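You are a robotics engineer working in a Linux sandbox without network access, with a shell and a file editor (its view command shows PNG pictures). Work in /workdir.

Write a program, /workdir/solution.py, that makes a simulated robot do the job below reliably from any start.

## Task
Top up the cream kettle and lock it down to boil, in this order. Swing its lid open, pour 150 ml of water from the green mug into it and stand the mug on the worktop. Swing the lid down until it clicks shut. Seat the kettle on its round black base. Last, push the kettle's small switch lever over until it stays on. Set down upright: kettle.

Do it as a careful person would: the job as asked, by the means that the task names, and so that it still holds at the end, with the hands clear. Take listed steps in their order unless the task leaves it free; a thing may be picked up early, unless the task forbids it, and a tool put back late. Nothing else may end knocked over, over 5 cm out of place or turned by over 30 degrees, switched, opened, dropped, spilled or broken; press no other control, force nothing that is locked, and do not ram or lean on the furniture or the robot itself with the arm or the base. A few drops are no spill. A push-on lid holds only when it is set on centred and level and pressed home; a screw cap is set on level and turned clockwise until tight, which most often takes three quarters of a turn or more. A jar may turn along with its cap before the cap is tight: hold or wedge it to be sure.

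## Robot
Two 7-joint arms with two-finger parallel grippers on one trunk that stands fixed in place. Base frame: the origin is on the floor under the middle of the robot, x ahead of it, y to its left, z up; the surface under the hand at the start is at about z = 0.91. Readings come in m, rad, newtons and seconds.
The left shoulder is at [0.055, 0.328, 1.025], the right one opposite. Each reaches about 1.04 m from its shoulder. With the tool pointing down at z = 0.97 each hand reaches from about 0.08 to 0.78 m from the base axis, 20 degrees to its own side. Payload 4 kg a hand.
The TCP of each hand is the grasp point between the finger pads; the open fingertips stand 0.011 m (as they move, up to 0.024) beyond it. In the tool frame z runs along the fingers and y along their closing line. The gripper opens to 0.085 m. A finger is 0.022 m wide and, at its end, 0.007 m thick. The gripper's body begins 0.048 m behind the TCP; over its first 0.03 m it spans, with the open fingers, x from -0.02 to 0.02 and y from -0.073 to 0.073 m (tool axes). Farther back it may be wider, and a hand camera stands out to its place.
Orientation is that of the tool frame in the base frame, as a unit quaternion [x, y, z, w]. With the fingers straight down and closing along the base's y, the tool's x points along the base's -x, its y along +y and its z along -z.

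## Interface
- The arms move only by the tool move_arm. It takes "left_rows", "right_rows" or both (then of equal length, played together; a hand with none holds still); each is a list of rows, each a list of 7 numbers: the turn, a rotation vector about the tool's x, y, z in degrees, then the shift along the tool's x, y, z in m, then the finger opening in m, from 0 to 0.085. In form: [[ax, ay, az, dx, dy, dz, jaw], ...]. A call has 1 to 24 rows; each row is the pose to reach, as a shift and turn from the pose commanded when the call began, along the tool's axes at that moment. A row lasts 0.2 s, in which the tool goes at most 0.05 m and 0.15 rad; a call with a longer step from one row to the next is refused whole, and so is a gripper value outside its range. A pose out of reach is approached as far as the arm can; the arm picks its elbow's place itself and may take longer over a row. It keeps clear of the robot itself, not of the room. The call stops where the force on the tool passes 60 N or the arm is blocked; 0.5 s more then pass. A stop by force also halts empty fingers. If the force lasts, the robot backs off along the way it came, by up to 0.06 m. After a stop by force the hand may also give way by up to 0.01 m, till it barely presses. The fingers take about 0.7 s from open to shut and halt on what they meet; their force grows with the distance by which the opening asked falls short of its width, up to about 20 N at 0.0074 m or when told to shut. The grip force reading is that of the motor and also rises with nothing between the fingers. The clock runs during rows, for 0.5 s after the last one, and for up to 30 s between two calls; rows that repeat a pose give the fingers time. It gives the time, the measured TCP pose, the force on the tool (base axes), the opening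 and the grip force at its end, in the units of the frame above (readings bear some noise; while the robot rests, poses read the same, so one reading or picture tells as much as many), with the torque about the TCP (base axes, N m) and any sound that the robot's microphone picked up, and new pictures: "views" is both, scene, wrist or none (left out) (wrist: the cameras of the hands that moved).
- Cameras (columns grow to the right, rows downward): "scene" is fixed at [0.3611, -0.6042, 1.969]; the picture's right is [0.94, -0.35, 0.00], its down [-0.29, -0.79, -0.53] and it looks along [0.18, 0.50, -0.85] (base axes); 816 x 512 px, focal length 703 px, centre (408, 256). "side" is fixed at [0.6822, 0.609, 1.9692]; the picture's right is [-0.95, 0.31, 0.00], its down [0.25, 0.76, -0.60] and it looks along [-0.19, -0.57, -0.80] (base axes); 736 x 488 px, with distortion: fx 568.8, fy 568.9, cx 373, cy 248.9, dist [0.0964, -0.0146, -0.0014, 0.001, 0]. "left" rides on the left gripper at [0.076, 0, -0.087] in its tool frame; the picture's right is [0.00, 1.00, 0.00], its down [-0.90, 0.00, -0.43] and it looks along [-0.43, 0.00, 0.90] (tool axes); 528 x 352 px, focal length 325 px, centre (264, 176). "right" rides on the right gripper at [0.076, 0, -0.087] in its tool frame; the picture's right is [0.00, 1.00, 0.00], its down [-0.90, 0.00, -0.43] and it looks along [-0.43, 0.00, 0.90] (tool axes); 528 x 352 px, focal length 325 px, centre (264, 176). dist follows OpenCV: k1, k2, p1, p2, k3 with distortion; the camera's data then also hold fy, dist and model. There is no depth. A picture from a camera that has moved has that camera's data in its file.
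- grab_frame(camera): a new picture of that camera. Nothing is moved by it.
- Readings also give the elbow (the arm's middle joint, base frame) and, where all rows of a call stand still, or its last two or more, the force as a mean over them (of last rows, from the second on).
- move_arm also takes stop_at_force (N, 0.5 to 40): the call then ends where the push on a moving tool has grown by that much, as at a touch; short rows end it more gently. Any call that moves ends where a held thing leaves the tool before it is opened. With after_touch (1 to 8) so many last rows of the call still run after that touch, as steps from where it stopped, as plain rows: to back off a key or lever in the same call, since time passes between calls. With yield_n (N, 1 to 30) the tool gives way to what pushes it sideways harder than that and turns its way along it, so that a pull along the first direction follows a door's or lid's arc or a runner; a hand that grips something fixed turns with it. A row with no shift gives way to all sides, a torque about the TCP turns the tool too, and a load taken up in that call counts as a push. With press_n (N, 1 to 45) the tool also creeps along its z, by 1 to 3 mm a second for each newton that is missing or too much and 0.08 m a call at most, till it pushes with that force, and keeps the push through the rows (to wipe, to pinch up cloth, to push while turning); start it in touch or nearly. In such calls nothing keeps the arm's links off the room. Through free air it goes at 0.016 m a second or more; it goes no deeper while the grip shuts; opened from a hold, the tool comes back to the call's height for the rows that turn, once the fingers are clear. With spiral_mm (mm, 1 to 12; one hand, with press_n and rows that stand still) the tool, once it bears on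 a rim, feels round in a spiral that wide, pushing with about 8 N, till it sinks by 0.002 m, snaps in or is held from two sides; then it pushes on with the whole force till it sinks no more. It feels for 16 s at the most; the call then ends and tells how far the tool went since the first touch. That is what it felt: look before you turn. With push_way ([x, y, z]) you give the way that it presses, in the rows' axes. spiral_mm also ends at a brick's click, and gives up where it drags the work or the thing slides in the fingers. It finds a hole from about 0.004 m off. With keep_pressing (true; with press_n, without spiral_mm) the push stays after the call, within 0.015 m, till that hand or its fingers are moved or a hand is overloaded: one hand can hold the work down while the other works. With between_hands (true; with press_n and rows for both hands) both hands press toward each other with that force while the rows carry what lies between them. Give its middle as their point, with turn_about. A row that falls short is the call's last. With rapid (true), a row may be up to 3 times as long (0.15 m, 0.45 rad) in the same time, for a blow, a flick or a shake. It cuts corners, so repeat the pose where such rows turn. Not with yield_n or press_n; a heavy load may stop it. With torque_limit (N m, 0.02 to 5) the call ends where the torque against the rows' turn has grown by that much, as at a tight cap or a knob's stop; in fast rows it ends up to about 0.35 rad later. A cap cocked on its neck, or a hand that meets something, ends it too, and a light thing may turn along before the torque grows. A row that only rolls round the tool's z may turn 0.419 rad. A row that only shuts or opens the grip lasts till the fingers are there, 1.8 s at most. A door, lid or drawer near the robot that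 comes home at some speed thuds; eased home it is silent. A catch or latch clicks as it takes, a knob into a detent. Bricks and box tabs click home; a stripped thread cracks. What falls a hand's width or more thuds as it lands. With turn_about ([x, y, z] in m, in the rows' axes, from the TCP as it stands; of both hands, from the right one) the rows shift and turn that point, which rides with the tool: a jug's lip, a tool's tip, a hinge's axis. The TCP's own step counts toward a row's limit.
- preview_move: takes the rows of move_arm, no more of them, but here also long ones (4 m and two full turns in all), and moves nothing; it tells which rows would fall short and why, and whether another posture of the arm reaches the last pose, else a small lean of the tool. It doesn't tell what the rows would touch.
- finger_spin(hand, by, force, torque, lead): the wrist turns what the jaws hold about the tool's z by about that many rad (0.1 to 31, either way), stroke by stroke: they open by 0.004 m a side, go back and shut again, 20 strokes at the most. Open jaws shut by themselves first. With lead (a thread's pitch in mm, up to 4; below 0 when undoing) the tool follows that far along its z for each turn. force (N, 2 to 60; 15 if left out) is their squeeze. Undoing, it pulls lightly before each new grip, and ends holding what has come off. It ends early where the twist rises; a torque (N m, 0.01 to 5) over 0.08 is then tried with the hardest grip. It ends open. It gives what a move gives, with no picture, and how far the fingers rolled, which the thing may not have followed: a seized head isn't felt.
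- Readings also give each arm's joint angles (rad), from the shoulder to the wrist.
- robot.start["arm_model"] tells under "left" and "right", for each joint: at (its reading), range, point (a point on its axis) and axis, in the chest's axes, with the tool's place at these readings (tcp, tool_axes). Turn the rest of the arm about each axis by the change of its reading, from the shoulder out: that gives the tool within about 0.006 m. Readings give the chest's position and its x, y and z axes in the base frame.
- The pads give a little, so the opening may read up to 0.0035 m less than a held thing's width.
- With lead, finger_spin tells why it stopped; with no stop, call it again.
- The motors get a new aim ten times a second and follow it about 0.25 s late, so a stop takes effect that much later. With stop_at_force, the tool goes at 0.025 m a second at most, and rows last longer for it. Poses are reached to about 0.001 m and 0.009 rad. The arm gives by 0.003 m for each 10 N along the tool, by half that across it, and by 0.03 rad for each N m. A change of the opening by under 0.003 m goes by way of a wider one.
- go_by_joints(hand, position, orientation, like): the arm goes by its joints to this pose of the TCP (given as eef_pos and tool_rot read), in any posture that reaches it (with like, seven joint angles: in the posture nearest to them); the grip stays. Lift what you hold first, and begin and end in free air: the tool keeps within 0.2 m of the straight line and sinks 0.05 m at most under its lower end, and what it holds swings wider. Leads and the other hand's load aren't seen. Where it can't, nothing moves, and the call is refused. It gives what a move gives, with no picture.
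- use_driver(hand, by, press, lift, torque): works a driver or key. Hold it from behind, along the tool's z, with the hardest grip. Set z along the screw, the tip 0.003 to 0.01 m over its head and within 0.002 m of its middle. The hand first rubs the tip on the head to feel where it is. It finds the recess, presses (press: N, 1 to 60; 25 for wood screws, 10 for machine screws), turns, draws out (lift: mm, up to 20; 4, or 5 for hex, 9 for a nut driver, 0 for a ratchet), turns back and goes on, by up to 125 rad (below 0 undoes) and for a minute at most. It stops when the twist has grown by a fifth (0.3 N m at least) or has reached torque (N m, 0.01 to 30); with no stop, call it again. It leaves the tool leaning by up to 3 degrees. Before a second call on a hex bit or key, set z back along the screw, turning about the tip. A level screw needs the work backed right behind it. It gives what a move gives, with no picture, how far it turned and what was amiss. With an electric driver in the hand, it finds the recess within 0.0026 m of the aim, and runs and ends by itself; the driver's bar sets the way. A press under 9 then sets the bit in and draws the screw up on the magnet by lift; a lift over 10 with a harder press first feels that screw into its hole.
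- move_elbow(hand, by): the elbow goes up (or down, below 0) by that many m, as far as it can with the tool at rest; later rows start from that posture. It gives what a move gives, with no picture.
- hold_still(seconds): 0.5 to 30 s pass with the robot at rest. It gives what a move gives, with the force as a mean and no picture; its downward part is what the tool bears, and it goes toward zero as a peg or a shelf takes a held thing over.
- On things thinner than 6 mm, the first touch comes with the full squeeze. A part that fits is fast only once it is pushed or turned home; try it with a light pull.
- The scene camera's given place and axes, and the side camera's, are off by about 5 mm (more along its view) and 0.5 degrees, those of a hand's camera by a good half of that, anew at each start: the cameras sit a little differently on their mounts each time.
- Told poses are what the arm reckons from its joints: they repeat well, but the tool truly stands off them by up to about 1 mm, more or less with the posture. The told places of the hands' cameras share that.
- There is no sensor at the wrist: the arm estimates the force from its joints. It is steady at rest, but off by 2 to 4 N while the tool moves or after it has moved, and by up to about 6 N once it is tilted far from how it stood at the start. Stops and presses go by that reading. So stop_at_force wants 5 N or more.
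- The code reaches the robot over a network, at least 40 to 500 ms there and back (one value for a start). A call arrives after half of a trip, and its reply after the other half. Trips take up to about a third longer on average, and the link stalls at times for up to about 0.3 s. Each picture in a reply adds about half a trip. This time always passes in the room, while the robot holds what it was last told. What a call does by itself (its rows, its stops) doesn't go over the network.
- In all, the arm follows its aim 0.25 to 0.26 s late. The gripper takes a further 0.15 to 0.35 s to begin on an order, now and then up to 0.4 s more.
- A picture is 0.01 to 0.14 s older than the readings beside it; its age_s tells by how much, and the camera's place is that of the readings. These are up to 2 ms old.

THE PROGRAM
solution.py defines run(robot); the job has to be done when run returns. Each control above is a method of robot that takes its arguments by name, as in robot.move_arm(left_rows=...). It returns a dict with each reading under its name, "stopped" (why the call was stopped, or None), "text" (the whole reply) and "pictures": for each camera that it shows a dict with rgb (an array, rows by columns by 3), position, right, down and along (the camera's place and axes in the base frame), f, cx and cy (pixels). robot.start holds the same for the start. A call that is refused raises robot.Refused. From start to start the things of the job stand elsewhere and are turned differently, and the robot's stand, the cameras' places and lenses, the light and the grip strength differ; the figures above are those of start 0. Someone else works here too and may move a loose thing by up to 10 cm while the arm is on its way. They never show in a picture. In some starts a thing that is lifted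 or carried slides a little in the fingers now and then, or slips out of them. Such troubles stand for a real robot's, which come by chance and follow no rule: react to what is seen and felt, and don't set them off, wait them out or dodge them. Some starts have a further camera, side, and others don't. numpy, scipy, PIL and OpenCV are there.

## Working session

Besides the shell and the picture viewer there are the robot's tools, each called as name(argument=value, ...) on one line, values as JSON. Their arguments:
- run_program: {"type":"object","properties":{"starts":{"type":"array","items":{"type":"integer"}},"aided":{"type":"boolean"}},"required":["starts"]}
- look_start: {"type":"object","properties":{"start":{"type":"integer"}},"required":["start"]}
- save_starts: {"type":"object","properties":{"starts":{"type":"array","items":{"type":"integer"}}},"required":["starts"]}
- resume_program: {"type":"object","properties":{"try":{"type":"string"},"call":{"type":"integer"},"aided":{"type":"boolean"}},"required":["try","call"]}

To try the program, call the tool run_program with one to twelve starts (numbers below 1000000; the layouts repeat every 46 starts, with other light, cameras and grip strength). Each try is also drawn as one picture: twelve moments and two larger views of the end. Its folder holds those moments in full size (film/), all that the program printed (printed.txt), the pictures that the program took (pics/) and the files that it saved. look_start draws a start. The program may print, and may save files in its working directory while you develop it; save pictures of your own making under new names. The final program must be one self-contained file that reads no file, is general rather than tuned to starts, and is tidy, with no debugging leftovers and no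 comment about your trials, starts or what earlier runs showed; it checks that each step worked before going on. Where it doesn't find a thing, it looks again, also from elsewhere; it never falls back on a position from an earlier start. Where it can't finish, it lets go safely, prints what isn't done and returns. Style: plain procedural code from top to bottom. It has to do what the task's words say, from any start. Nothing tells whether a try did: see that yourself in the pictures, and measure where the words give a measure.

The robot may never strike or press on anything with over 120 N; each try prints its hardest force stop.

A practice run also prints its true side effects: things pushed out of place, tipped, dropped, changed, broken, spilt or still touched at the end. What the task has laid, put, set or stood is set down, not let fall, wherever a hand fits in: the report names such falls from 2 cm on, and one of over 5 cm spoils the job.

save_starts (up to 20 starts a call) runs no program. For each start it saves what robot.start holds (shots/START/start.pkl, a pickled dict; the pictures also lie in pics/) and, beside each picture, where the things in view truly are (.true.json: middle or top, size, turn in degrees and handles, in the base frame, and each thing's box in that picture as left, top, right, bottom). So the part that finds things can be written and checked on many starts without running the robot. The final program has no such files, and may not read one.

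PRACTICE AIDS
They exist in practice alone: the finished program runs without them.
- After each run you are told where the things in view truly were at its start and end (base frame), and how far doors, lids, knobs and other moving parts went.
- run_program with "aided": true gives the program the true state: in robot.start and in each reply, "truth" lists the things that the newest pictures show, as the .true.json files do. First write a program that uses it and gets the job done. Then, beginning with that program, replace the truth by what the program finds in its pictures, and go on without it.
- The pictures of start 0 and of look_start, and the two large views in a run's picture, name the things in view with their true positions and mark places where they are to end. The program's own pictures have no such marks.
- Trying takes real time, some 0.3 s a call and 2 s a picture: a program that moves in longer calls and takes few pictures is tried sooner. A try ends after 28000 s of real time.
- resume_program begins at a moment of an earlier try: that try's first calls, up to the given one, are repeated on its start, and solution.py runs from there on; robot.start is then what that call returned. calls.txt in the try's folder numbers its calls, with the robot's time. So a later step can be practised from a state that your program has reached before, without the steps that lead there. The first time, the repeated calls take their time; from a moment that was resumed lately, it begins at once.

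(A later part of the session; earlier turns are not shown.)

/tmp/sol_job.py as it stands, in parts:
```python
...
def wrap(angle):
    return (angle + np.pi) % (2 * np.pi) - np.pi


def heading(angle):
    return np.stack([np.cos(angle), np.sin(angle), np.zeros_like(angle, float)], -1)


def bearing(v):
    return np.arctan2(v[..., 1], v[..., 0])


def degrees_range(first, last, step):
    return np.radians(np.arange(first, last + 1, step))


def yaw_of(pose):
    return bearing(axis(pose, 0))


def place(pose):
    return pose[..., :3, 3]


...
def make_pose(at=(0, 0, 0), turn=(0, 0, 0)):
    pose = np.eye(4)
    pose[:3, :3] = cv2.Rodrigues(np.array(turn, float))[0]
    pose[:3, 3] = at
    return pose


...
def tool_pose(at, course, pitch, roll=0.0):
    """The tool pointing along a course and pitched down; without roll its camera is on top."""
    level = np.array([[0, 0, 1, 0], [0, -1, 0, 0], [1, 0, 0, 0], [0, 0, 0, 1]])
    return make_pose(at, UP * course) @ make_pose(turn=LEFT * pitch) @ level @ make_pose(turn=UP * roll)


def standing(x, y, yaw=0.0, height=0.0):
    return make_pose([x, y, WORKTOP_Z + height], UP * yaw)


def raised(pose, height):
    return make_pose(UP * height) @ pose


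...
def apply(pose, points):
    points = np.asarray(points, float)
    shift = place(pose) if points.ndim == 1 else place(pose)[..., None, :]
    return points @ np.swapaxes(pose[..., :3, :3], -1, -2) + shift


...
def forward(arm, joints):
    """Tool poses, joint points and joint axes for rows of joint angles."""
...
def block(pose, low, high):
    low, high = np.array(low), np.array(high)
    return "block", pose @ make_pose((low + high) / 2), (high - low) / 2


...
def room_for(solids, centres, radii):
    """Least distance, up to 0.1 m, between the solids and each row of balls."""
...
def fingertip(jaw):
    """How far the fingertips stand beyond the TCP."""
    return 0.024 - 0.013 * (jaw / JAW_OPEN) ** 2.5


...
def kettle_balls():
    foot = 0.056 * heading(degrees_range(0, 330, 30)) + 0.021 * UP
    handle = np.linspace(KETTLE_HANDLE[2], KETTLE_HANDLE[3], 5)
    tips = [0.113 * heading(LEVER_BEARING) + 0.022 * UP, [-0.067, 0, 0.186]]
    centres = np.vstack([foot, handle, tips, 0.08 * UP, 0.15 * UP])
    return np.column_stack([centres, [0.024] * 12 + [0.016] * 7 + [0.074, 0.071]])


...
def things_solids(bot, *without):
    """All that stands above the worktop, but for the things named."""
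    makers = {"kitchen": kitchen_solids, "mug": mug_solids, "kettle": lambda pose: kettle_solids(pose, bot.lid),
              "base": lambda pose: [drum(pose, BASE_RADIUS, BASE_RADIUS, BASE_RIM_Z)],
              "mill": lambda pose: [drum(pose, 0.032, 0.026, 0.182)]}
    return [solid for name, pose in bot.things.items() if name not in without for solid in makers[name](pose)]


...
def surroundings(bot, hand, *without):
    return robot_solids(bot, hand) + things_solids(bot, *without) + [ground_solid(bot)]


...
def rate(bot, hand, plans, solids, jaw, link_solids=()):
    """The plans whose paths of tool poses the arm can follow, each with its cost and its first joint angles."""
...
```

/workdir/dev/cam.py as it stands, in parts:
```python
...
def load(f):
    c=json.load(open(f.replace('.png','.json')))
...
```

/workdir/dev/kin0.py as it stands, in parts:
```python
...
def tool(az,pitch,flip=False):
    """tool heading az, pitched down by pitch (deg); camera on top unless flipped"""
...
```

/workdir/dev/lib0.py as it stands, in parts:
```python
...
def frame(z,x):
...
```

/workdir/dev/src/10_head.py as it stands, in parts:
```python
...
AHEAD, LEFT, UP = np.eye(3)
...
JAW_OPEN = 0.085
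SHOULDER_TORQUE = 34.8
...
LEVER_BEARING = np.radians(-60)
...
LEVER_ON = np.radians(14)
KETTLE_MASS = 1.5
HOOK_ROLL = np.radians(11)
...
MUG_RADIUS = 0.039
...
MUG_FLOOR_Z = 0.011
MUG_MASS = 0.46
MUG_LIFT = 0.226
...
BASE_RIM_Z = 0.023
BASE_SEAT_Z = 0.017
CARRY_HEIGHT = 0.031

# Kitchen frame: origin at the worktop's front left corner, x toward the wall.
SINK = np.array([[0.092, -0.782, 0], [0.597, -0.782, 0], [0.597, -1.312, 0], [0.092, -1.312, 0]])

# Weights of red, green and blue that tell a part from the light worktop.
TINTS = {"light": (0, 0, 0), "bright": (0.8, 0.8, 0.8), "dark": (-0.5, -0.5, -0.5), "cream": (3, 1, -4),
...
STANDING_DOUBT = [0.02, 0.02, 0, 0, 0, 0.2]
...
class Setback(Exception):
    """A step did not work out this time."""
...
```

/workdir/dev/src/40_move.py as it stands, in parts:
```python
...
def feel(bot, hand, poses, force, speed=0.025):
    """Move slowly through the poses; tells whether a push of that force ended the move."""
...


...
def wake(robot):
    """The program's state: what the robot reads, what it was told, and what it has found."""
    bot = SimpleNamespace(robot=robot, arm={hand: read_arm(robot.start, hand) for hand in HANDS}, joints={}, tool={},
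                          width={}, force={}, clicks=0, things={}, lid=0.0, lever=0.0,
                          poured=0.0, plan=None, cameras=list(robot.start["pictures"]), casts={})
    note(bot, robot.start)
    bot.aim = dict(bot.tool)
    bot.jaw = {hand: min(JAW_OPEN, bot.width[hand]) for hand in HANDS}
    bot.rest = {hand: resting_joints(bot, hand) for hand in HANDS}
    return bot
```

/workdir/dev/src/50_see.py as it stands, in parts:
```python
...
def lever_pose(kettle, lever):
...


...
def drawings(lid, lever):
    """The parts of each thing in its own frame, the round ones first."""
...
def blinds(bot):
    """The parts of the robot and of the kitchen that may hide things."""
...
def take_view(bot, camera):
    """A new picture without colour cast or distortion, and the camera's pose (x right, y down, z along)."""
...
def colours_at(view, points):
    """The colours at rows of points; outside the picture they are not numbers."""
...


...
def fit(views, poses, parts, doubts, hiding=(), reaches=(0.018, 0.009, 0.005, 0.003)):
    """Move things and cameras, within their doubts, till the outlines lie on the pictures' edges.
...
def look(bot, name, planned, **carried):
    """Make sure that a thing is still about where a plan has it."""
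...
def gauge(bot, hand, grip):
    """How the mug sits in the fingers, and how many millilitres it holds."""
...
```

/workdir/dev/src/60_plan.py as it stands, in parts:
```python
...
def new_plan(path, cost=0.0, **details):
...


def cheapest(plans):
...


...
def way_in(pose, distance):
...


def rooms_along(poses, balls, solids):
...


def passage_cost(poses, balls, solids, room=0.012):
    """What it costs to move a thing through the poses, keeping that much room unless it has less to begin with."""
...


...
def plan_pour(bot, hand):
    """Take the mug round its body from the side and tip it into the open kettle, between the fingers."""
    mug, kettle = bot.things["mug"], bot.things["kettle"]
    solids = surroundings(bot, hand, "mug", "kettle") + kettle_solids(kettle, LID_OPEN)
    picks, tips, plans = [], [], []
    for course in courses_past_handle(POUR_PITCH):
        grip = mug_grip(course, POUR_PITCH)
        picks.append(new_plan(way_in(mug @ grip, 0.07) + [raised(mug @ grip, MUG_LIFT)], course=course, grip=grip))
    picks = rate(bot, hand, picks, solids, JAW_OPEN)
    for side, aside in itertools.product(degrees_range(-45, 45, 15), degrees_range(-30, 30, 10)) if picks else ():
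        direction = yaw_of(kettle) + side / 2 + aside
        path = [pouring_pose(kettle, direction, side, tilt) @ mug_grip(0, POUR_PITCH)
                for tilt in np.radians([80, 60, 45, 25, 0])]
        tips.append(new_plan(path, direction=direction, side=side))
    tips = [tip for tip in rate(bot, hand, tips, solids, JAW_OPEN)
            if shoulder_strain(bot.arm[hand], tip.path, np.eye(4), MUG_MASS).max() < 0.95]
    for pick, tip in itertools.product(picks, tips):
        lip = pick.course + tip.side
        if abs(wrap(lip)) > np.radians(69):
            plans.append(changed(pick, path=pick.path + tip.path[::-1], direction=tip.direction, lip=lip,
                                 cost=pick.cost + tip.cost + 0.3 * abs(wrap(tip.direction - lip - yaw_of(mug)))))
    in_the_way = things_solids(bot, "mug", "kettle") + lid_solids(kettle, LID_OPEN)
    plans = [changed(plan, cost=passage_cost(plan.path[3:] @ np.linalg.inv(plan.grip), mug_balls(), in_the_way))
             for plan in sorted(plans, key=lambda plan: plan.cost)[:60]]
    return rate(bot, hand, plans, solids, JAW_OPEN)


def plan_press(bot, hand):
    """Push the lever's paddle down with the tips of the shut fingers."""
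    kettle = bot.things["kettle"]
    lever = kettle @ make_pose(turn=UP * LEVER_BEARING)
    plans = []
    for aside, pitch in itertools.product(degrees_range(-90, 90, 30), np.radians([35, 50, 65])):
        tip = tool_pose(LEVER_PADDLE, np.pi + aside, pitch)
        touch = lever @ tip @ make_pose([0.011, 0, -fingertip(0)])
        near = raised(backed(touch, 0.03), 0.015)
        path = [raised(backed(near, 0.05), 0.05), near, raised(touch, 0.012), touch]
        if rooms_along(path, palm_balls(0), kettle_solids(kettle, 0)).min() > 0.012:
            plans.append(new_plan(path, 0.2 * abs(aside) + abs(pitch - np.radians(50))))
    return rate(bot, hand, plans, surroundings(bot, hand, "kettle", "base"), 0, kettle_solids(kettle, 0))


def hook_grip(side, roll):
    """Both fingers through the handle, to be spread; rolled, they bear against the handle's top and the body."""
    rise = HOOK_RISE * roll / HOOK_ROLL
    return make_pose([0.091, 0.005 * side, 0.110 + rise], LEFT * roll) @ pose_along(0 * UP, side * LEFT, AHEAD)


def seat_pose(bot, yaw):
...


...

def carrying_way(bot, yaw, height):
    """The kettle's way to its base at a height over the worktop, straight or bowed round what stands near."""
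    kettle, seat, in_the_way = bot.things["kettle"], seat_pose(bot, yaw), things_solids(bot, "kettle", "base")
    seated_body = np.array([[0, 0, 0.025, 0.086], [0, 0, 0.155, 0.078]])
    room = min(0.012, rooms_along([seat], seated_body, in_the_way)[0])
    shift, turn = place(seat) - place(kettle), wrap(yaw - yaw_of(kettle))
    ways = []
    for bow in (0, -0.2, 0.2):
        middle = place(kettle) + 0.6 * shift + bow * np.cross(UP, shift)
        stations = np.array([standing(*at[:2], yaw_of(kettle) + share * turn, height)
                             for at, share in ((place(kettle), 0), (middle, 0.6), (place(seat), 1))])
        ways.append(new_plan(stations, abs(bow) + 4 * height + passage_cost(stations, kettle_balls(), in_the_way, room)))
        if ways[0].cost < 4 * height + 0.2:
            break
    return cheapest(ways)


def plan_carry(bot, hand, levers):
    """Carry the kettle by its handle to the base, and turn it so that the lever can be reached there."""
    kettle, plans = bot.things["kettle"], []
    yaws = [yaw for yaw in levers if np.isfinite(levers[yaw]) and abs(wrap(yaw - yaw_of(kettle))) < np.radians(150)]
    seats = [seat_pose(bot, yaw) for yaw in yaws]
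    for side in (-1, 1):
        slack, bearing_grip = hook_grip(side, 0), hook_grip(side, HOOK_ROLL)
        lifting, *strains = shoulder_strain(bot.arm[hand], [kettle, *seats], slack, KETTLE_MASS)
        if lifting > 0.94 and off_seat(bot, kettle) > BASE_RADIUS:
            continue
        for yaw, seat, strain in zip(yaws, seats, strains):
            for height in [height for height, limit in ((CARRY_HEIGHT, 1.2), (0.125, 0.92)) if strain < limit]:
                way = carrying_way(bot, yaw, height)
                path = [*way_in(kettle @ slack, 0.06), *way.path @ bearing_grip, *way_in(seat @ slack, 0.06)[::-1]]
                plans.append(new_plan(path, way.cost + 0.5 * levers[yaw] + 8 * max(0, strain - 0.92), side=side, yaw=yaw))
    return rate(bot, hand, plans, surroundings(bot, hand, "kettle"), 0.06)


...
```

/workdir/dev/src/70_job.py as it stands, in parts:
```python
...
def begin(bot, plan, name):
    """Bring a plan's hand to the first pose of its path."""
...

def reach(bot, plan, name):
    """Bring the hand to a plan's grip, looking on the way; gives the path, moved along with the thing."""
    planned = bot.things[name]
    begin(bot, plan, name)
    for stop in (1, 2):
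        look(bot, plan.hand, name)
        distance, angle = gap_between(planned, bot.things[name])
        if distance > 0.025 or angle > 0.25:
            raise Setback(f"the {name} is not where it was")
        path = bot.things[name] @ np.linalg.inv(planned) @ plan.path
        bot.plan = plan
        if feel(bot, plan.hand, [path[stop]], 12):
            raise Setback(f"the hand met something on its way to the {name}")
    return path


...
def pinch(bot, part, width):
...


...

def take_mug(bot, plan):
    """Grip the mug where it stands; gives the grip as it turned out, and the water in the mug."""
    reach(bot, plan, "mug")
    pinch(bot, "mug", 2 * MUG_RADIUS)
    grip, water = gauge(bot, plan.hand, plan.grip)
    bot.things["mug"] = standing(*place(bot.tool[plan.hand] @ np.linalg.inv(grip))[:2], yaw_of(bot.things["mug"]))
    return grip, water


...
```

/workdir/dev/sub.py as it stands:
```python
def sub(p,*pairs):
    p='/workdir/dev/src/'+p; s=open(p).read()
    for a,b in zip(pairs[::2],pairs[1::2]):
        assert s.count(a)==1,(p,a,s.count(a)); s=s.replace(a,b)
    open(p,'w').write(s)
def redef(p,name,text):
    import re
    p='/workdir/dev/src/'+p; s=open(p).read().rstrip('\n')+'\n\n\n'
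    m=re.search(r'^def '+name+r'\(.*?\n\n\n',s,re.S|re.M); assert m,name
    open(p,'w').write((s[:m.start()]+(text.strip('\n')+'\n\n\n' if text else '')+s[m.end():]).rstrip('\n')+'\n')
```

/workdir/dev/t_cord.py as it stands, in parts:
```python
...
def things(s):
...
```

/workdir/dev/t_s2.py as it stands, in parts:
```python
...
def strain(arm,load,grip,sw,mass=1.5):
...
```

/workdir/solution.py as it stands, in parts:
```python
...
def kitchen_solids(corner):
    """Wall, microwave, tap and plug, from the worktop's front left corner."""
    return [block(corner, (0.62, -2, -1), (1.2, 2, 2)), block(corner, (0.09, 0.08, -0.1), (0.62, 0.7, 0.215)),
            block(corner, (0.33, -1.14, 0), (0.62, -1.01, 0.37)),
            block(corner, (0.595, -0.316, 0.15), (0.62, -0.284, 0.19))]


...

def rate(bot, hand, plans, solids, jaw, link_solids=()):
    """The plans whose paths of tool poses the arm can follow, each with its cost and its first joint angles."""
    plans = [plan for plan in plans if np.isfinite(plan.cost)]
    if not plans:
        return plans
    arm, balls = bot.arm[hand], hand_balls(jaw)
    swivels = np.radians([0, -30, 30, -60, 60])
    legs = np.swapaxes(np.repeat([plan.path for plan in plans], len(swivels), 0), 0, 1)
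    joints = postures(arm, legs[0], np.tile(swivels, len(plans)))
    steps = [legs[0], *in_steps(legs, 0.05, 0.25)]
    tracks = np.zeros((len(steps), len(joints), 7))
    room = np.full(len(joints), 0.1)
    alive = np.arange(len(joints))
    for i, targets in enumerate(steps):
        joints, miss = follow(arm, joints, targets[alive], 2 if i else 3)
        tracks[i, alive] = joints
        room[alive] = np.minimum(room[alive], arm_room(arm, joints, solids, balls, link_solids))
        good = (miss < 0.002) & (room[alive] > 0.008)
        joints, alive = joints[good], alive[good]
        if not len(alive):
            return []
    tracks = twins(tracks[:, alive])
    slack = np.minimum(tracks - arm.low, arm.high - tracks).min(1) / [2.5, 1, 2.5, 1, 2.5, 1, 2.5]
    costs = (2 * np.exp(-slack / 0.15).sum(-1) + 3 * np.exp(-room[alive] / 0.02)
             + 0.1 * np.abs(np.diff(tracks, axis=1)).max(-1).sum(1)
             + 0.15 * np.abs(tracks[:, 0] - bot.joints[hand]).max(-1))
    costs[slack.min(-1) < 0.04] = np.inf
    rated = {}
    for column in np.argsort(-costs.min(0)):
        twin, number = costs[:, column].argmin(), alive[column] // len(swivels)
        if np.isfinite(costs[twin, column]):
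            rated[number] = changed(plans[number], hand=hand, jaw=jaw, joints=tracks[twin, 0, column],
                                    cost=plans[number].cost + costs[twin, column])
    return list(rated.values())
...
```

View /workdir/view/a.png

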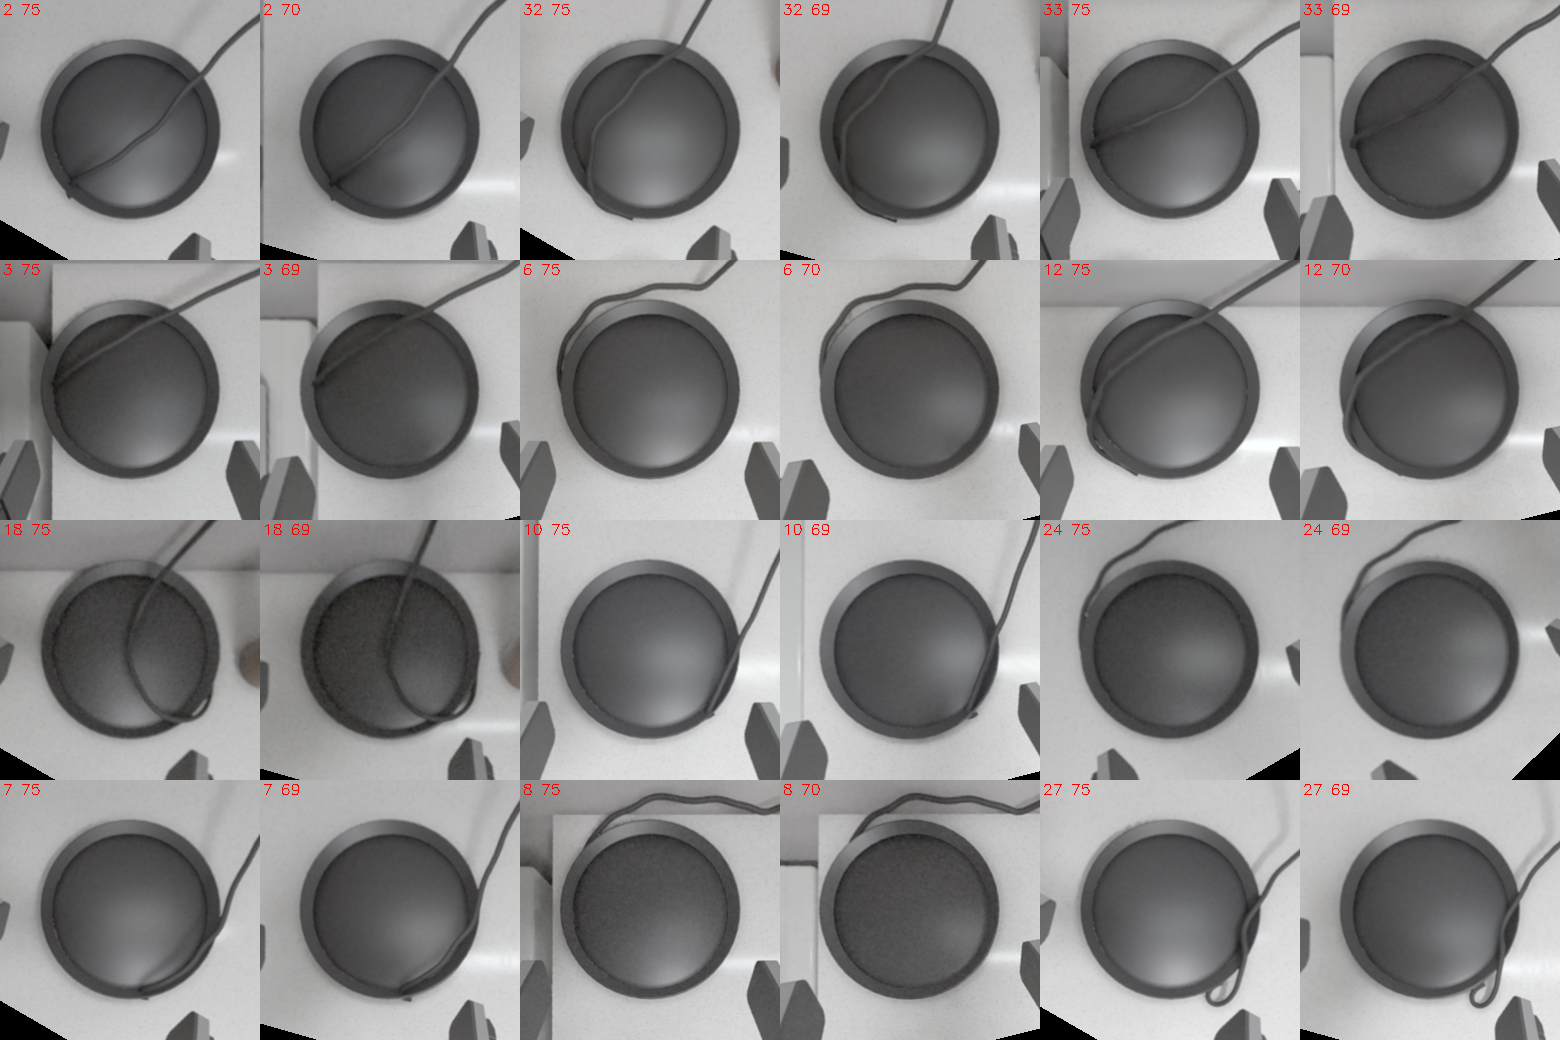

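```bash
cd /workdir/dev; cp -r src src_v1; python3 - <<'E'
from sub import *
open('/workdir/dev/src/50_see.py','a').write('''

def find_cord(bot, hand):
    """Points of the base's cord: where it meets the rim, and where it runs across the dish."""
    (base,), (view,), _ = fit([take_view(bot, hand)], [bot.things["base"]], [drawings(0, 0)["base"]],
                              [STANDING_DOUBT], blinds(bot))
    grid = np.mgrid[-0.12:0.12:241j, -0.12:0.12:241j, BASE_RIM_Z:1:1j][..., 0].T
    radii = np.linalg.norm(grid[..., :2], axis=-1)
    grey = np.sqrt(np.nan_to_num(colours_at(view, place(base) + grid).mean(2)))
    thin_and_dark = cv2.morphologyEx(grey, cv2.MORPH_BLACKHAT, np.ones((11, 11)))
    meets = bearing(grid).flat[np.argmax(ndimage.uniform_filter(thin_and_dark * (abs(radii - 0.099) < 0.006), 15))]
    meets += np.clip(0.5 * wrap(meets - plug_bearing(bot)), -0.5, 0.5)
    xx, xy, yy = (ndimage.gaussian_filter(grey, 2, order) for order in ((2, 0), (1, 1), (0, 2)))
    ridges = ndimage.gaussian_filter(np.hypot(xx - yy, 2 * xy), 2)
    patches, _ = ndimage.label((ridges > max(0.012, 3 * np.median(ridges[radii < 0.068]))) & (radii < 0.068))
    across = (patches > 0) & (np.bincount(patches.ravel())[patches] > 300)
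    return np.vstack([0.075 * heading(meets), grid[across][::10]])
''')
redef('30_arm.py','shoulder_strain','''
def shoulder_strain(arm, joints, load):
    """The share of the shoulder's torque that it takes to hold a load: a mass at a point of the tool's frame."""
    tools, points, axes = forward(arm, joints)
    levers = np.stack([points[:, 3], points[:, 5], place(tools), apply(tools, load[1])], -1) - points[:, 1, :, None]
    moments = np.cross(levers @ [1.98, 1.96, 1.08, load[0]], 9.81 * UP)
    return np.abs((moments * axes[:, 1]).sum(1)) / SHOULDER_TORQUE
''')
sub('30_arm.py','def rate(bot, hand, plans, solids, jaw, link_solids=()):','def rate(bot, hand, plans, solids, jaw, link_solids=(), load=None):',
'    room = np.full(len(joints), 0.1)\n','    room, strain = np.full(len(joints), 0.1), np.zeros(len(joints))\n',
'''        good = (miss < 0.002) & (room[alive] > 0.008)
''','''        if load:
            strain[alive] = np.maximum(strain[alive], shoulder_strain(arm, joints, load))
        good = (miss < 0.002) & (room[alive] > 0.008) & (strain[alive] < 1.1)
''','''3 * np.exp(-room[alive] / 0.02)
''','''3 * np.exp(-room[alive] / 0.02)
             + np.interp(strain[alive], [0.85, 0.94, 1.1], [0, 0.7, 6])
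''','np.radians([0, -30, 30, -60, 60])','np.radians([0, -35, 35, -65, 65])',
'''            block(corner, (0.595, -0.316, 0.15), (0.62, -0.284, 0.19))]''','''            block(corner, PLUG - 0.02, PLUG + 0.02)]''')
sub('10_head.py','KETTLE_MASS = 1.5','KETTLE_LOAD = (1.5, (-0.09, 0, 0))','MUG_MASS = 0.46','MUG_LOAD = (0.46, (0, 0, 0))','CARRY_HEIGHT = 0.031\n','',
'[0.092, -1.312, 0]])\n','[0.092, -1.312, 0]])\nPLUG = np.array([0.61, -0.3, 0.17])\n')
sub('40_move.py','poured=0.0, ','poured=0.0, landing=None, ')
sub('60_plan.py','''    tips = [tip for tip in rate(bot, hand, tips, solids, JAW_OPEN)
            if shoulder_strain(bot.arm[hand], tip.path, np.eye(4), MUG_MASS).max() < 0.95]
    for pick, tip in itertools.product(picks, tips):''','''    for pick, tip in itertools.product(picks, rate(bot, hand, tips, solids, JAW_OPEN, load=MUG_LOAD)):''',
'''[:60]]
    return rate(bot, hand, plans, solids, JAW_OPEN)''','''[:60]]
    return rate(bot, hand, plans, solids, JAW_OPEN, load=MUG_LOAD)''',
'''    lever = kettle @ make_pose(turn=UP * LEVER_BEARING)
''','''    lever = lever_pose(kettle, 0)
''','def hook_grip(','''def plug_bearing(bot):
    return bearing(apply(bot.things["kitchen"], PLUG) - place(bot.things["base"]))


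def landing_beside(bot, cord):
    """The least offset from the base at which the kettle can come down beside the cord's points."""
    offsets = (np.arange(0.01, 0.15, 0.004)[:, None, None] * heading(degrees_range(0, 350, 10))).reshape(-1, 3)
    room = room_for(things_solids(bot, "kettle", "mug", "base"), offsets[:, None] + place(seat_pose(bot, 0)), np.array([0.078]))
    clear = np.linalg.norm((offsets[:, None] - cord)[..., :2], axis=-1).min(1) - 0.078
    return offsets[np.argmin(np.linalg.norm(offsets, axis=1) - 5 * np.minimum(clear, 0.02) - 10 * np.minimum(room, 0.015))]


def plan_nudge(bot, hand, landing):
    """Draw the base a little from under its cord, with a fingertip in its dish on the side that is free."""
    plug = plug_bearing(bot)
    side = np.sign(wrap(bearing(landing) - plug))
    first = place(seat_pose(bot, 0)) + 0.06 * heading(plug + side * np.radians(50))
    last = first + 0.055 * heading(plug + side * np.radians(122))
    plans = []
    for course, pitch in itertools.product(degrees_range(0, 330, 30), np.radians([45, 60, 75])):
        a, b = (tool_pose(tip, course, pitch) @ make_pose([0.011, 0, -fingertip(0)]) for tip in (first, last))
        plans.append(new_plan([raised(a, 0.12), raised(a, 0.06), raised(a, 0.008), a, b, raised(b, 0.1)], 2 * np.cos(pitch)))
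    return rate(bot, hand, plans, surroundings(bot, hand, "base"), 0)


def hook_grip(''')
redef('60_plan.py','carrying_way','''
def carrying_way(bot, yaw, height):
    """The kettle's way onto its base at a height over the worktop, straight or bowed round what stands near."""
    kettle, seat, in_the_way = bot.things["kettle"], seat_pose(bot, yaw), things_solids(bot, "kettle", "base")
    landing = make_pose(0 * UP if bot.landing is None else bot.landing) @ seat
    seated_body = np.array([[0, 0, 0.025, 0.086], [0, 0, 0.155, 0.078]])
    room = min(0.012, rooms_along([landing, seat], seated_body, things_solids(bot, "kettle", "base", "mug")).min())
    shift, turn = place(landing) - place(kettle), wrap(yaw - yaw_of(kettle))
    ways = []
    for bow in (0, 0.2, -0.2):
        middle = place(kettle) + 0.6 * shift + bow * np.cross(UP, shift)
        stations = [standing(*at[:2], yaw_of(kettle) + share * turn, height)
                    for at, share in ((place(kettle), 0), (middle, 0.6), (place(landing), 1))]
        stations = np.array([*stations, landing, seat])
        ways.append(new_plan(stations, abs(bow) + 4 * height + passage_cost(stations, kettle_balls(), in_the_way, room)))
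        if ways[0].cost < 4 * height + 0.2:
            break
    return cheapest(ways)
''')
redef('60_plan.py','plan_carry','''
def plan_carry(bot, hand, levers):
    """Carry the kettle by its handle to the base, and turn it so that the lever can be reached there."""
    kettle, plans = bot.things["kettle"], []
    for yaw, height in itertools.product(levers, (0.08, 0.125)):
        if np.isfinite(levers[yaw]) and abs(wrap(yaw - yaw_of(kettle))) < np.radians(150):
            way = carrying_way(bot, yaw, height)
            for side in (-1, 1):
                ends = (way_in(pose @ hook_grip(side, 0), 0.06) for pose in (kettle, way.path[-1]))
                path = [*next(ends), *way.path @ hook_grip(side, HOOK_ROLL), *next(ends)[::-1]]
                plans.append(new_plan(path, way.cost + 0.5 * levers[yaw], side=side, yaw=yaw))
    return rate(bot, hand, plans, surroundings(bot, hand, "kettle"), 0.06, load=KETTLE_LOAD)
''')
redef('70_job.py','inspect','')
redef('70_job.py','reach','''
def reach(bot, plan, name):
    """Bring the hand to a plan's grip, looking on the way; gives the path, moved along with the thing."""
    planned = bot.things[name]
    begin(bot, plan, name)
    for stop in (1, 2):
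        path = look(bot, name, planned)[name] @ np.linalg.inv(planned) @ plan.path
        bot.plan = plan
        if feel(bot, plan.hand, [path[stop]], 12):
            raise Setback(f"the hand met something on its way to the {name}")
    return path
''')
redef('70_job.py','take_mug','''
def take_mug(bot, plan):
    """Grip the mug where it stands; gives the grip as it turned out, the mug's pose, and the water in it."""
    reach(bot, plan, "mug")
    pinch(bot, "mug", 2 * MUG_RADIUS)
    grip, water = gauge(bot, plan.hand, plan.grip)
    return grip, bot.tool[plan.hand] @ np.linalg.inv(grip), water
''')
E
sed -n '/^def take_mug/,/^def shift_mug/p' src/70_job.py >/dev/null; grep -n "stand_mug" ../runs/012_start13/log.txt | head -8 | cut -c1-260; grep -n "seat_kettle" ../runs/018_start13/log.txt | cut -c1-250
```

```text
18:  #21 51.5 (105) mo carry_mug<stand_mug r [0.5301, 0.1804, 0.9988] F [-0.61, -0.54, -1.09] T [0.0, 0.07, 0.15] w 0.078 29.6 q [1.24, 0.79, 0.66, 1.02, -0.21, 1.09, -0.59]
20:  #23 53.5 (111) mo feel<stand_mug r [0.5299, 0.1803, 0.9877] F [-0.6, -2.1, -1.4] T [0.19, 0.16, 0.26] w 0.078 30.3 q [1.24, 0.8, 0.65, 1.04, -0.22, 1.06, -0.59]
21:  #24 56.0 (117) mo feel<stand_mug r [0.5301, 0.1802, 0.9842] F [-1.6, -0.7, -0.6] T [0.04, -0.06, 0.15] w 0.078 29.7 q [1.24, 0.8, 0.65, 1.05, -0.22, 1.04, -0.59] stopped in row 6 (right hand): the force on the tool changed by as much as was asked; the com
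69:  #82 187.4 (404) mo carry_mug<stand_mug r [0.5296, 0.1802, 0.9854] F [0.2, -2.7, 2.0] T [0.05, 1.12, 0.52] w 0.078 29.7 q [1.28, 0.87, 0.07, 1.38, 1.35, 1.11, -2.14]
71:  #84 189.6 (409) mo feel<stand_mug r [0.5297, 0.1806, 0.9748] F [1.4, -2.2, 2.1] T [0.04, 1.18, 0.31] w 0.078 30.1 q [1.28, 0.88, 0.08, 1.38, 1.36, 1.1, -2.17]
72:  #85 191.9 (413) mo feel<stand_mug r [0.5296, 0.1806, 0.9713] F [0.0, -3.2, 3.6] T [0.28, 0.95, 0.49] w 0.078 30.0 q [1.28, 0.89, 0.08, 1.38, 1.36, 1.1, -2.18] stopped in row 6 (right hand): the force on the tool changed by as much as was asked; the comman
104:  #124 283.4 (583) mo carry_mug<stand_mug r [0.5289, 0.1799, 0.9854] F [0.9, -2.2, 1.0] T [0.02, 0.93, 0.29] w 0.078 29.3 q [1.28, 0.87, 0.08, 1.36, 1.34, 1.13, -2.13]
106:  #126 285.5 (590) mo feel<stand_mug r [0.5289, 0.1802, 0.9747] F [0.6, -2.0, 0.7] T [0.14, 0.92, 0.21] w 0.078 29.8 q [1.28, 0.89, 0.08, 1.36, 1.34, 1.12, -2.16]
9:  #8 351.3 (39) mo set_jaw<seat_kettle l [0.442, -0.2258, 1.0204] F [-0.17, -0.12, 1.3] T [0.27, 0.1, -0.08] w 0.0846 0.0 q [1.32, 0.81, 0.06, 1.99, -0.76, -1.29, 1.78]
10:  #9 355.3 (47) mo seat_kettle l [0.4422, -0.2264, 1.0609] F [-0.5, -0.6, -13.8] T [-0.76, 0.7, 0.06] w 0.0842 0.0 q [1.35, 0.71, 0.11, 1.98, -0.78, -1.19, 1.99]
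11:  #10 359.5 (59) mo seat_kettle l [0.6314, -0.0905, 1.0613] F [-0.9, -1.8, -11.6] T [-0.74, 0.41, 0.31] w 0.0842 0.1 q [1.1, 0.77, 0.24, 1.84, -0.87, -1.08, 2.02]
12:  #11 360.6 (62) mo seat_kettle l [0.6311, -0.0907, 1.0612] F [0.17, -1.49, -11.39] T [-0.8, 0.4, 0.3] w 0.0842 0.0 q [1.1, 0.77, 0.24, 1.84, -0.87, -1.08, 2.02]
13:  #12 364.1 (71) mo seat_kettle l [0.6306, -0.0908, 1.0368] F [1.5, -1.2, 0.1] T [0.11, 0.05, 0.22] w 0.085 0.0 q [1.08, 0.81, 0.2, 1.85, -0.85, -1.12, 1.83]
15:  #14 368.5 (82) mo let_go<seat_kettle l [0.5424, -0.0746, 1.0963] F [0.7, -1.4, 0.4] T [0.25, 0.02, 0.35] w 0.0601 0.1 q [1.22, 0.6, 0.16, 2.03, -1.0, -1.19, 1.94]
```

```bash
cd /workdir; ls; ls dev dev/src; wc -l dev/src/*.py
```

```text
__pycache__
dev
pics
runs
shots
solution.py
start0
view
dev:
__pycache__
build.sh
cam.py
dbg.py
e1.py
e10.py
e2.py
e3.py
e4.py
e5.py
e6.py
e7.py
e8.py
e9.py
gl.py
kin0.py
level.py
lg.sh
lib0.py
mock.py
mont.py
nopour.py
quiet.py
spyrun.py
src
src_v1
stub.py
sub.py
summ.py
t_arr.py
t_c.py
t_c2.py
t_cord.py
t_job.py
t_map.py
t_plan.py
t_plug.py
t_r.py
t_s2.py
t_slide.py
t_st.py
t_sw.py
t_tq.py
t_tq2.py
t_v1.py
t_v2.py
t_v3.py
t_v4.py
t_v5.py
t_v6.py
t_v7.py
t_v8.py
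t_v9.py
vis.py

dev/src:
10_head.py
20_geom.py
30_arm.py
40_move.py
50_see.py
60_plan.py
70_job.py
   87 dev/src/10_head.py
  101 dev/src/20_geom.py
  334 dev/src/30_arm.py
  112 dev/src/40_move.py
  300 dev/src/50_see.py
  339 dev/src/60_plan.py
  250 dev/src/70_job.py
 1523 total
```

```bash
cd /workdir/dev/src; cat 70_job.py
```

```text
# ---------------------------------------------------------------- taking hold and letting go

def begin(bot, plan, name):
    """Bring a plan's hand to the first pose of its path."""
    if not np.isfinite(plan.cost):
        raise Setback(f"neither hand can get at the {name}")
    rest(bot, other_hand(plan.hand))
    set_jaw(bot, plan.hand, plan.jaw)
    travel(bot, plan.hand, plan.joints)


def reach(bot, plan, name):
    """Bring the hand to a plan's grip, looking on the way; gives the path, moved along with the thing."""
    planned = bot.things[name]
    begin(bot, plan, name)
    for stop in (1, 2):
        path = look(bot, name, planned)[name] @ np.linalg.inv(planned) @ plan.path
        bot.plan = plan
        if feel(bot, plan.hand, [path[stop]], 12):
            raise Setback(f"the hand met something on its way to the {name}")
    return path


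def check_hold(bot, part, width):
    if abs(bot.width[bot.plan.hand] - width) > 0.005:
        raise Setback(f"the {part} is not between the fingers")


def pinch(bot, part, width):
    set_jaw(bot, bot.plan.hand, 0)
    check_hold(bot, part, width)


def let_go(bot):
    """Free the fingers of the hand that is at work, and draw it back."""
    plan, bot.plan = bot.plan, None
    if plan:
        set_jaw(bot, plan.hand, plan.jaw)
        glide(bot, plan.hand, way_in(bot.aim[plan.hand], 0.06)[1::-1], speed=0.08)


def stand_back(bot):
    let_go(bot)
    for hand in HANDS:
        rest(bot, hand)


# ---------------------------------------------------------------- the mug

def take_mug(bot, plan):
    """Grip the mug where it stands; gives the grip as it turned out, the mug's pose, and the water in it."""
    reach(bot, plan, "mug")
    pinch(bot, "mug", 2 * MUG_RADIUS)
    grip, water = gauge(bot, plan.hand, plan.grip)
    return grip, bot.tool[plan.hand] @ np.linalg.inv(grip), water


def carry_mug(bot, poses, grip):
    """Move the mug gently through the poses."""
    hand = bot.plan.hand
    steps = in_steps([bot.aim[hand] @ np.linalg.inv(grip), *poses], 0.001, 0.006)
    shares = np.linspace(0, 1, len(steps) // 12 + 4)[1:]
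    eased = (len(steps) - 1) * np.sin(shares * np.pi / 2) ** 2
    glide(bot, hand, [steps[round(number)] @ grip for number in eased], speed=0.24, spin=0.72)
    check_hold(bot, "mug", 2 * MUG_RADIUS)


def stand_mug(bot, spot, grip):
    """Lower the mug until it stands at the spot, however it now sits in the fingers."""
    hand = bot.plan.hand
    carry_mug(bot, [raised(spot, 0.015)], grip)
    with contextlib.suppress(Setback):
        grip, _ = gauge(bot, hand, grip)
    if not feel(bot, hand, [raised(spot, 0.004) @ grip], 8):
        feel(bot, hand, [raised(spot, -0.003) @ grip], 6, speed=0.006)
    bot.things["mug"] = spot


def shift_mug(bot, plan):
    grip, _ = take_mug(bot, plan)
    spot = bot.things["mug"]
    try:
        carry_mug(bot, [raised(spot, plan.lift)], grip)
        carry_mug(bot, [raised(plan.goal, plan.lift)], grip)
        spot = plan.goal
    finally:
        check_hold(bot, "mug", 2 * MUG_RADIUS)
        stand_mug(bot, spot, grip)


def tilt_that_keeps(water):
    """The tilt at which so many millilitres stay in the mug."""
    return np.radians(np.interp(water, [0, 11, 36, 65, 94, 125, 181, 200, 320], [88, 80, 74, 69, 64, 59, 50, 46, 15]))


def tip_mug(bot, grip, water, keep):
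    """Tip the mug over the kettle in one even pour, till it keeps about so much of its water, and right it."""
    plan = bot.plan
    brim, last = tilt_that_keeps(water), tilt_that_keeps(keep) + POUR_LEAD
    steady = min(brim + 0.14, last)
    rows = np.cumsum([0, 2, brim / 0.08, 5, (last - steady) / 0.032 + 0.1, 3, (last - 0.3) / 0.135, 3, 2])
    tilts = np.interp(np.arange(1, rows[-1] + 1), rows, [0, 0.06, brim - 0.175, steady, last, last, 0.3, 0.05, 0])
    poses = [pouring_pose(bot.things["kettle"], plan.direction, plan.lip, tilt) @ grip for tilt in tilts]
    for part in np.split(poses, [int(rows[2])]):
        if play(bot, plan.hand, part):
            raise Setback("the pouring was stopped")


def pour(bot):
    plan = best_plan(bot, plan_pour)
    if plan.cost > 5.5 and rearrange(bot, move_before_filling(bot)):
        return
    inspect(bot, "kettle")
    grip, water = take_mug(bot, plan)
    spot, keep = bot.things["mug"], water + bot.poured - WANTED_ML
    way = [raised(spot, MUG_LIFT), pouring_pose(bot.things["kettle"], plan.direction, plan.lip, 0)]
    try:
        carry_mug(bot, way[:1], grip)
        watch(bot, "kettle")
        carry_mug(bot, way[1:], grip)
        for _ in range(4):
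            pause(bot, 1.5)
            grip, water = gauge(bot, plan.hand, grip)
            bot.poured = WANTED_ML + keep - water
            if bot.poured > WANTED_ML - SPARE_ML:
                break
            carry_mug(bot, way[1:], grip)
            tip_mug(bot, grip, water, keep)
    finally:
        check_hold(bot, "mug", 2 * MUG_RADIUS)
        carry_mug(bot, way[:1], grip)
        stand_mug(bot, spot, grip)


# ---------------------------------------------------------------- the kettle

def slide_kettle(bot, plan):
    path = reach(bot, plan, "kettle")
    pinch(bot, "kettle", HANDLE_WIDTH)
    bot.seen_close.discard("kettle")
    drift = np.linspace(place(path[2]) - place(plan.path[2]), 0 * UP, len(path) - 4)
    way = np.array(path[2:-2])
    way[:, :3, 3] = place(np.array(plan.path[2:-2])) + drift
    glide(bot, plan.hand, way[1:], speed=0.05, spin=0.4)
    bot.things["kettle"] = plan.goal


def rearrange(bot, move):
    """Make the move, if there is one; tells whether there was."""
    if move:
        (slide_kettle if move.thing == "kettle" else shift_mug)(bot, move)
    return bool(move)


def swing_lid(bot, angle):
    plan = best_plan(bot, plan_lid, bot.lid, angle)
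    path = reach(bot, plan, "kettle")
    pinch(bot, "lid's knob", KNOB_WIDTH)
    glide(bot, plan.hand, path[3:-3], speed=0.05, spin=0.5)
    feel(bot, plan.hand, [path[-3]], 12, speed=0.01)
    check_hold(bot, "lid's knob", KNOB_WIDTH)
    if angle > 0:
        bot.clicks = 0
    let_go(bot)
    look(bot, plan.hand, "kettle")


def open_lid(bot):
    if not rearrange(bot, move_before_filling(bot)):
        swing_lid(bot, LID_OPEN + LID_OVERRUN)


def shut_lid(bot):
    """Swing the lid down; one that is down without having clicked is raised again first."""
    swing_lid(bot, -LID_OVERRUN if bot.lid else LID_OPEN + LID_OVERRUN)


def hooking_poses(kettle, side):
    """The tool's poses from the slack fingers in the handle to those that just bear the kettle."""
    return [kettle @ hook_grip(side, roll) for roll in np.linspace(0, HOOK_ROLL, 5)]


def seat_kettle(bot):
    if rearrange(bot, move_before_carrying(bot)):
        return
    inspect(bot, "base")
    plan = best_plan(bot, plan_carry, lever_costs(bot))
    path = reach(bot, plan, "kettle")
    hand, spot, way = plan.hand, bot.things["kettle"], [path[3], *plan.path[4:6]]
    set_jaw(bot, hand, JAW_OPEN)
    unladen = bot.force[hand][2]
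    try:
        glide(bot, hand, [*hooking_poses(spot, plan.side), way[0]], speed=0.025, spin=0.15)
        if unladen - bot.force[hand][2] < 6:
            raise Setback("the kettle does not hang on the fingers")
        watch(bot, "base")
        glide(bot, hand, way[1:], speed=0.07, spin=0.3)
        spot = seat_pose(bot, plan.yaw)
    finally:
        lowering = hooking_poses(spot, plan.side)[::-1]
        glide(bot, hand, [raised(lowering[0], place(bot.aim[hand])[2] - place(lowering[0])[2])], speed=0.07, spin=0.3)
        glide(bot, hand, lowering, speed=0.015, spin=0.15)
        bot.things["kettle"] = spot
    let_go(bot)
    look(bot, hand, "kettle")


def switch_on(bot):
    plan = best_plan(bot, plan_press)
    path = reach(bot, plan, "kettle")
    feel(bot, plan.hand, [raised(path[3], -0.016)], 12, speed=0.01)
    glide(bot, plan.hand, path[2::-1], speed=0.06)
    bot.plan = None
    look(bot, plan.hand, "kettle")


# ---------------------------------------------------------------- the job

def steps_left(bot):
    """The parts of the job that are not done, in their order."""
    filled = bot.poured > WANTED_ML - SPARE_ML
    seated = {"kettle", "base"} <= bot.seen_close and off_seat(bot, bot.things["kettle"]) < 0.006
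    steps = [("open the lid", open_lid, filled or bot.lid),
             ("pour the water", pour, filled),
             ("shut the lid", shut_lid, filled and not bot.lid and bot.clicks),
             ("seat the kettle", seat_kettle, seated),
             ("switch it on", switch_on, bot.lever)]
    return [(words, step) for words, step, done in steps if not done]


def run(robot):
    bot = wake(robot)
    tries = collections.Counter()
    while True:
        words, step = "look at the worktop", None
        try:
            stand_back(bot)
            survey(bot)
            if not steps_left(bot):
                print(f"Done, with {bot.poured:.0f} ml poured.")
                return
            words, step = steps_left(bot)[0]
            if tries[words] < TRIES:
                step(bot)
        except (Setback, robot.Refused) as trouble:
            print(f"Could not {words}: {trouble}")
        tries[words] += 1
        if tries[words] > TRIES:
            print("Not done:", ", ".join(words for words, _ in steps_left(bot)))
            return
```

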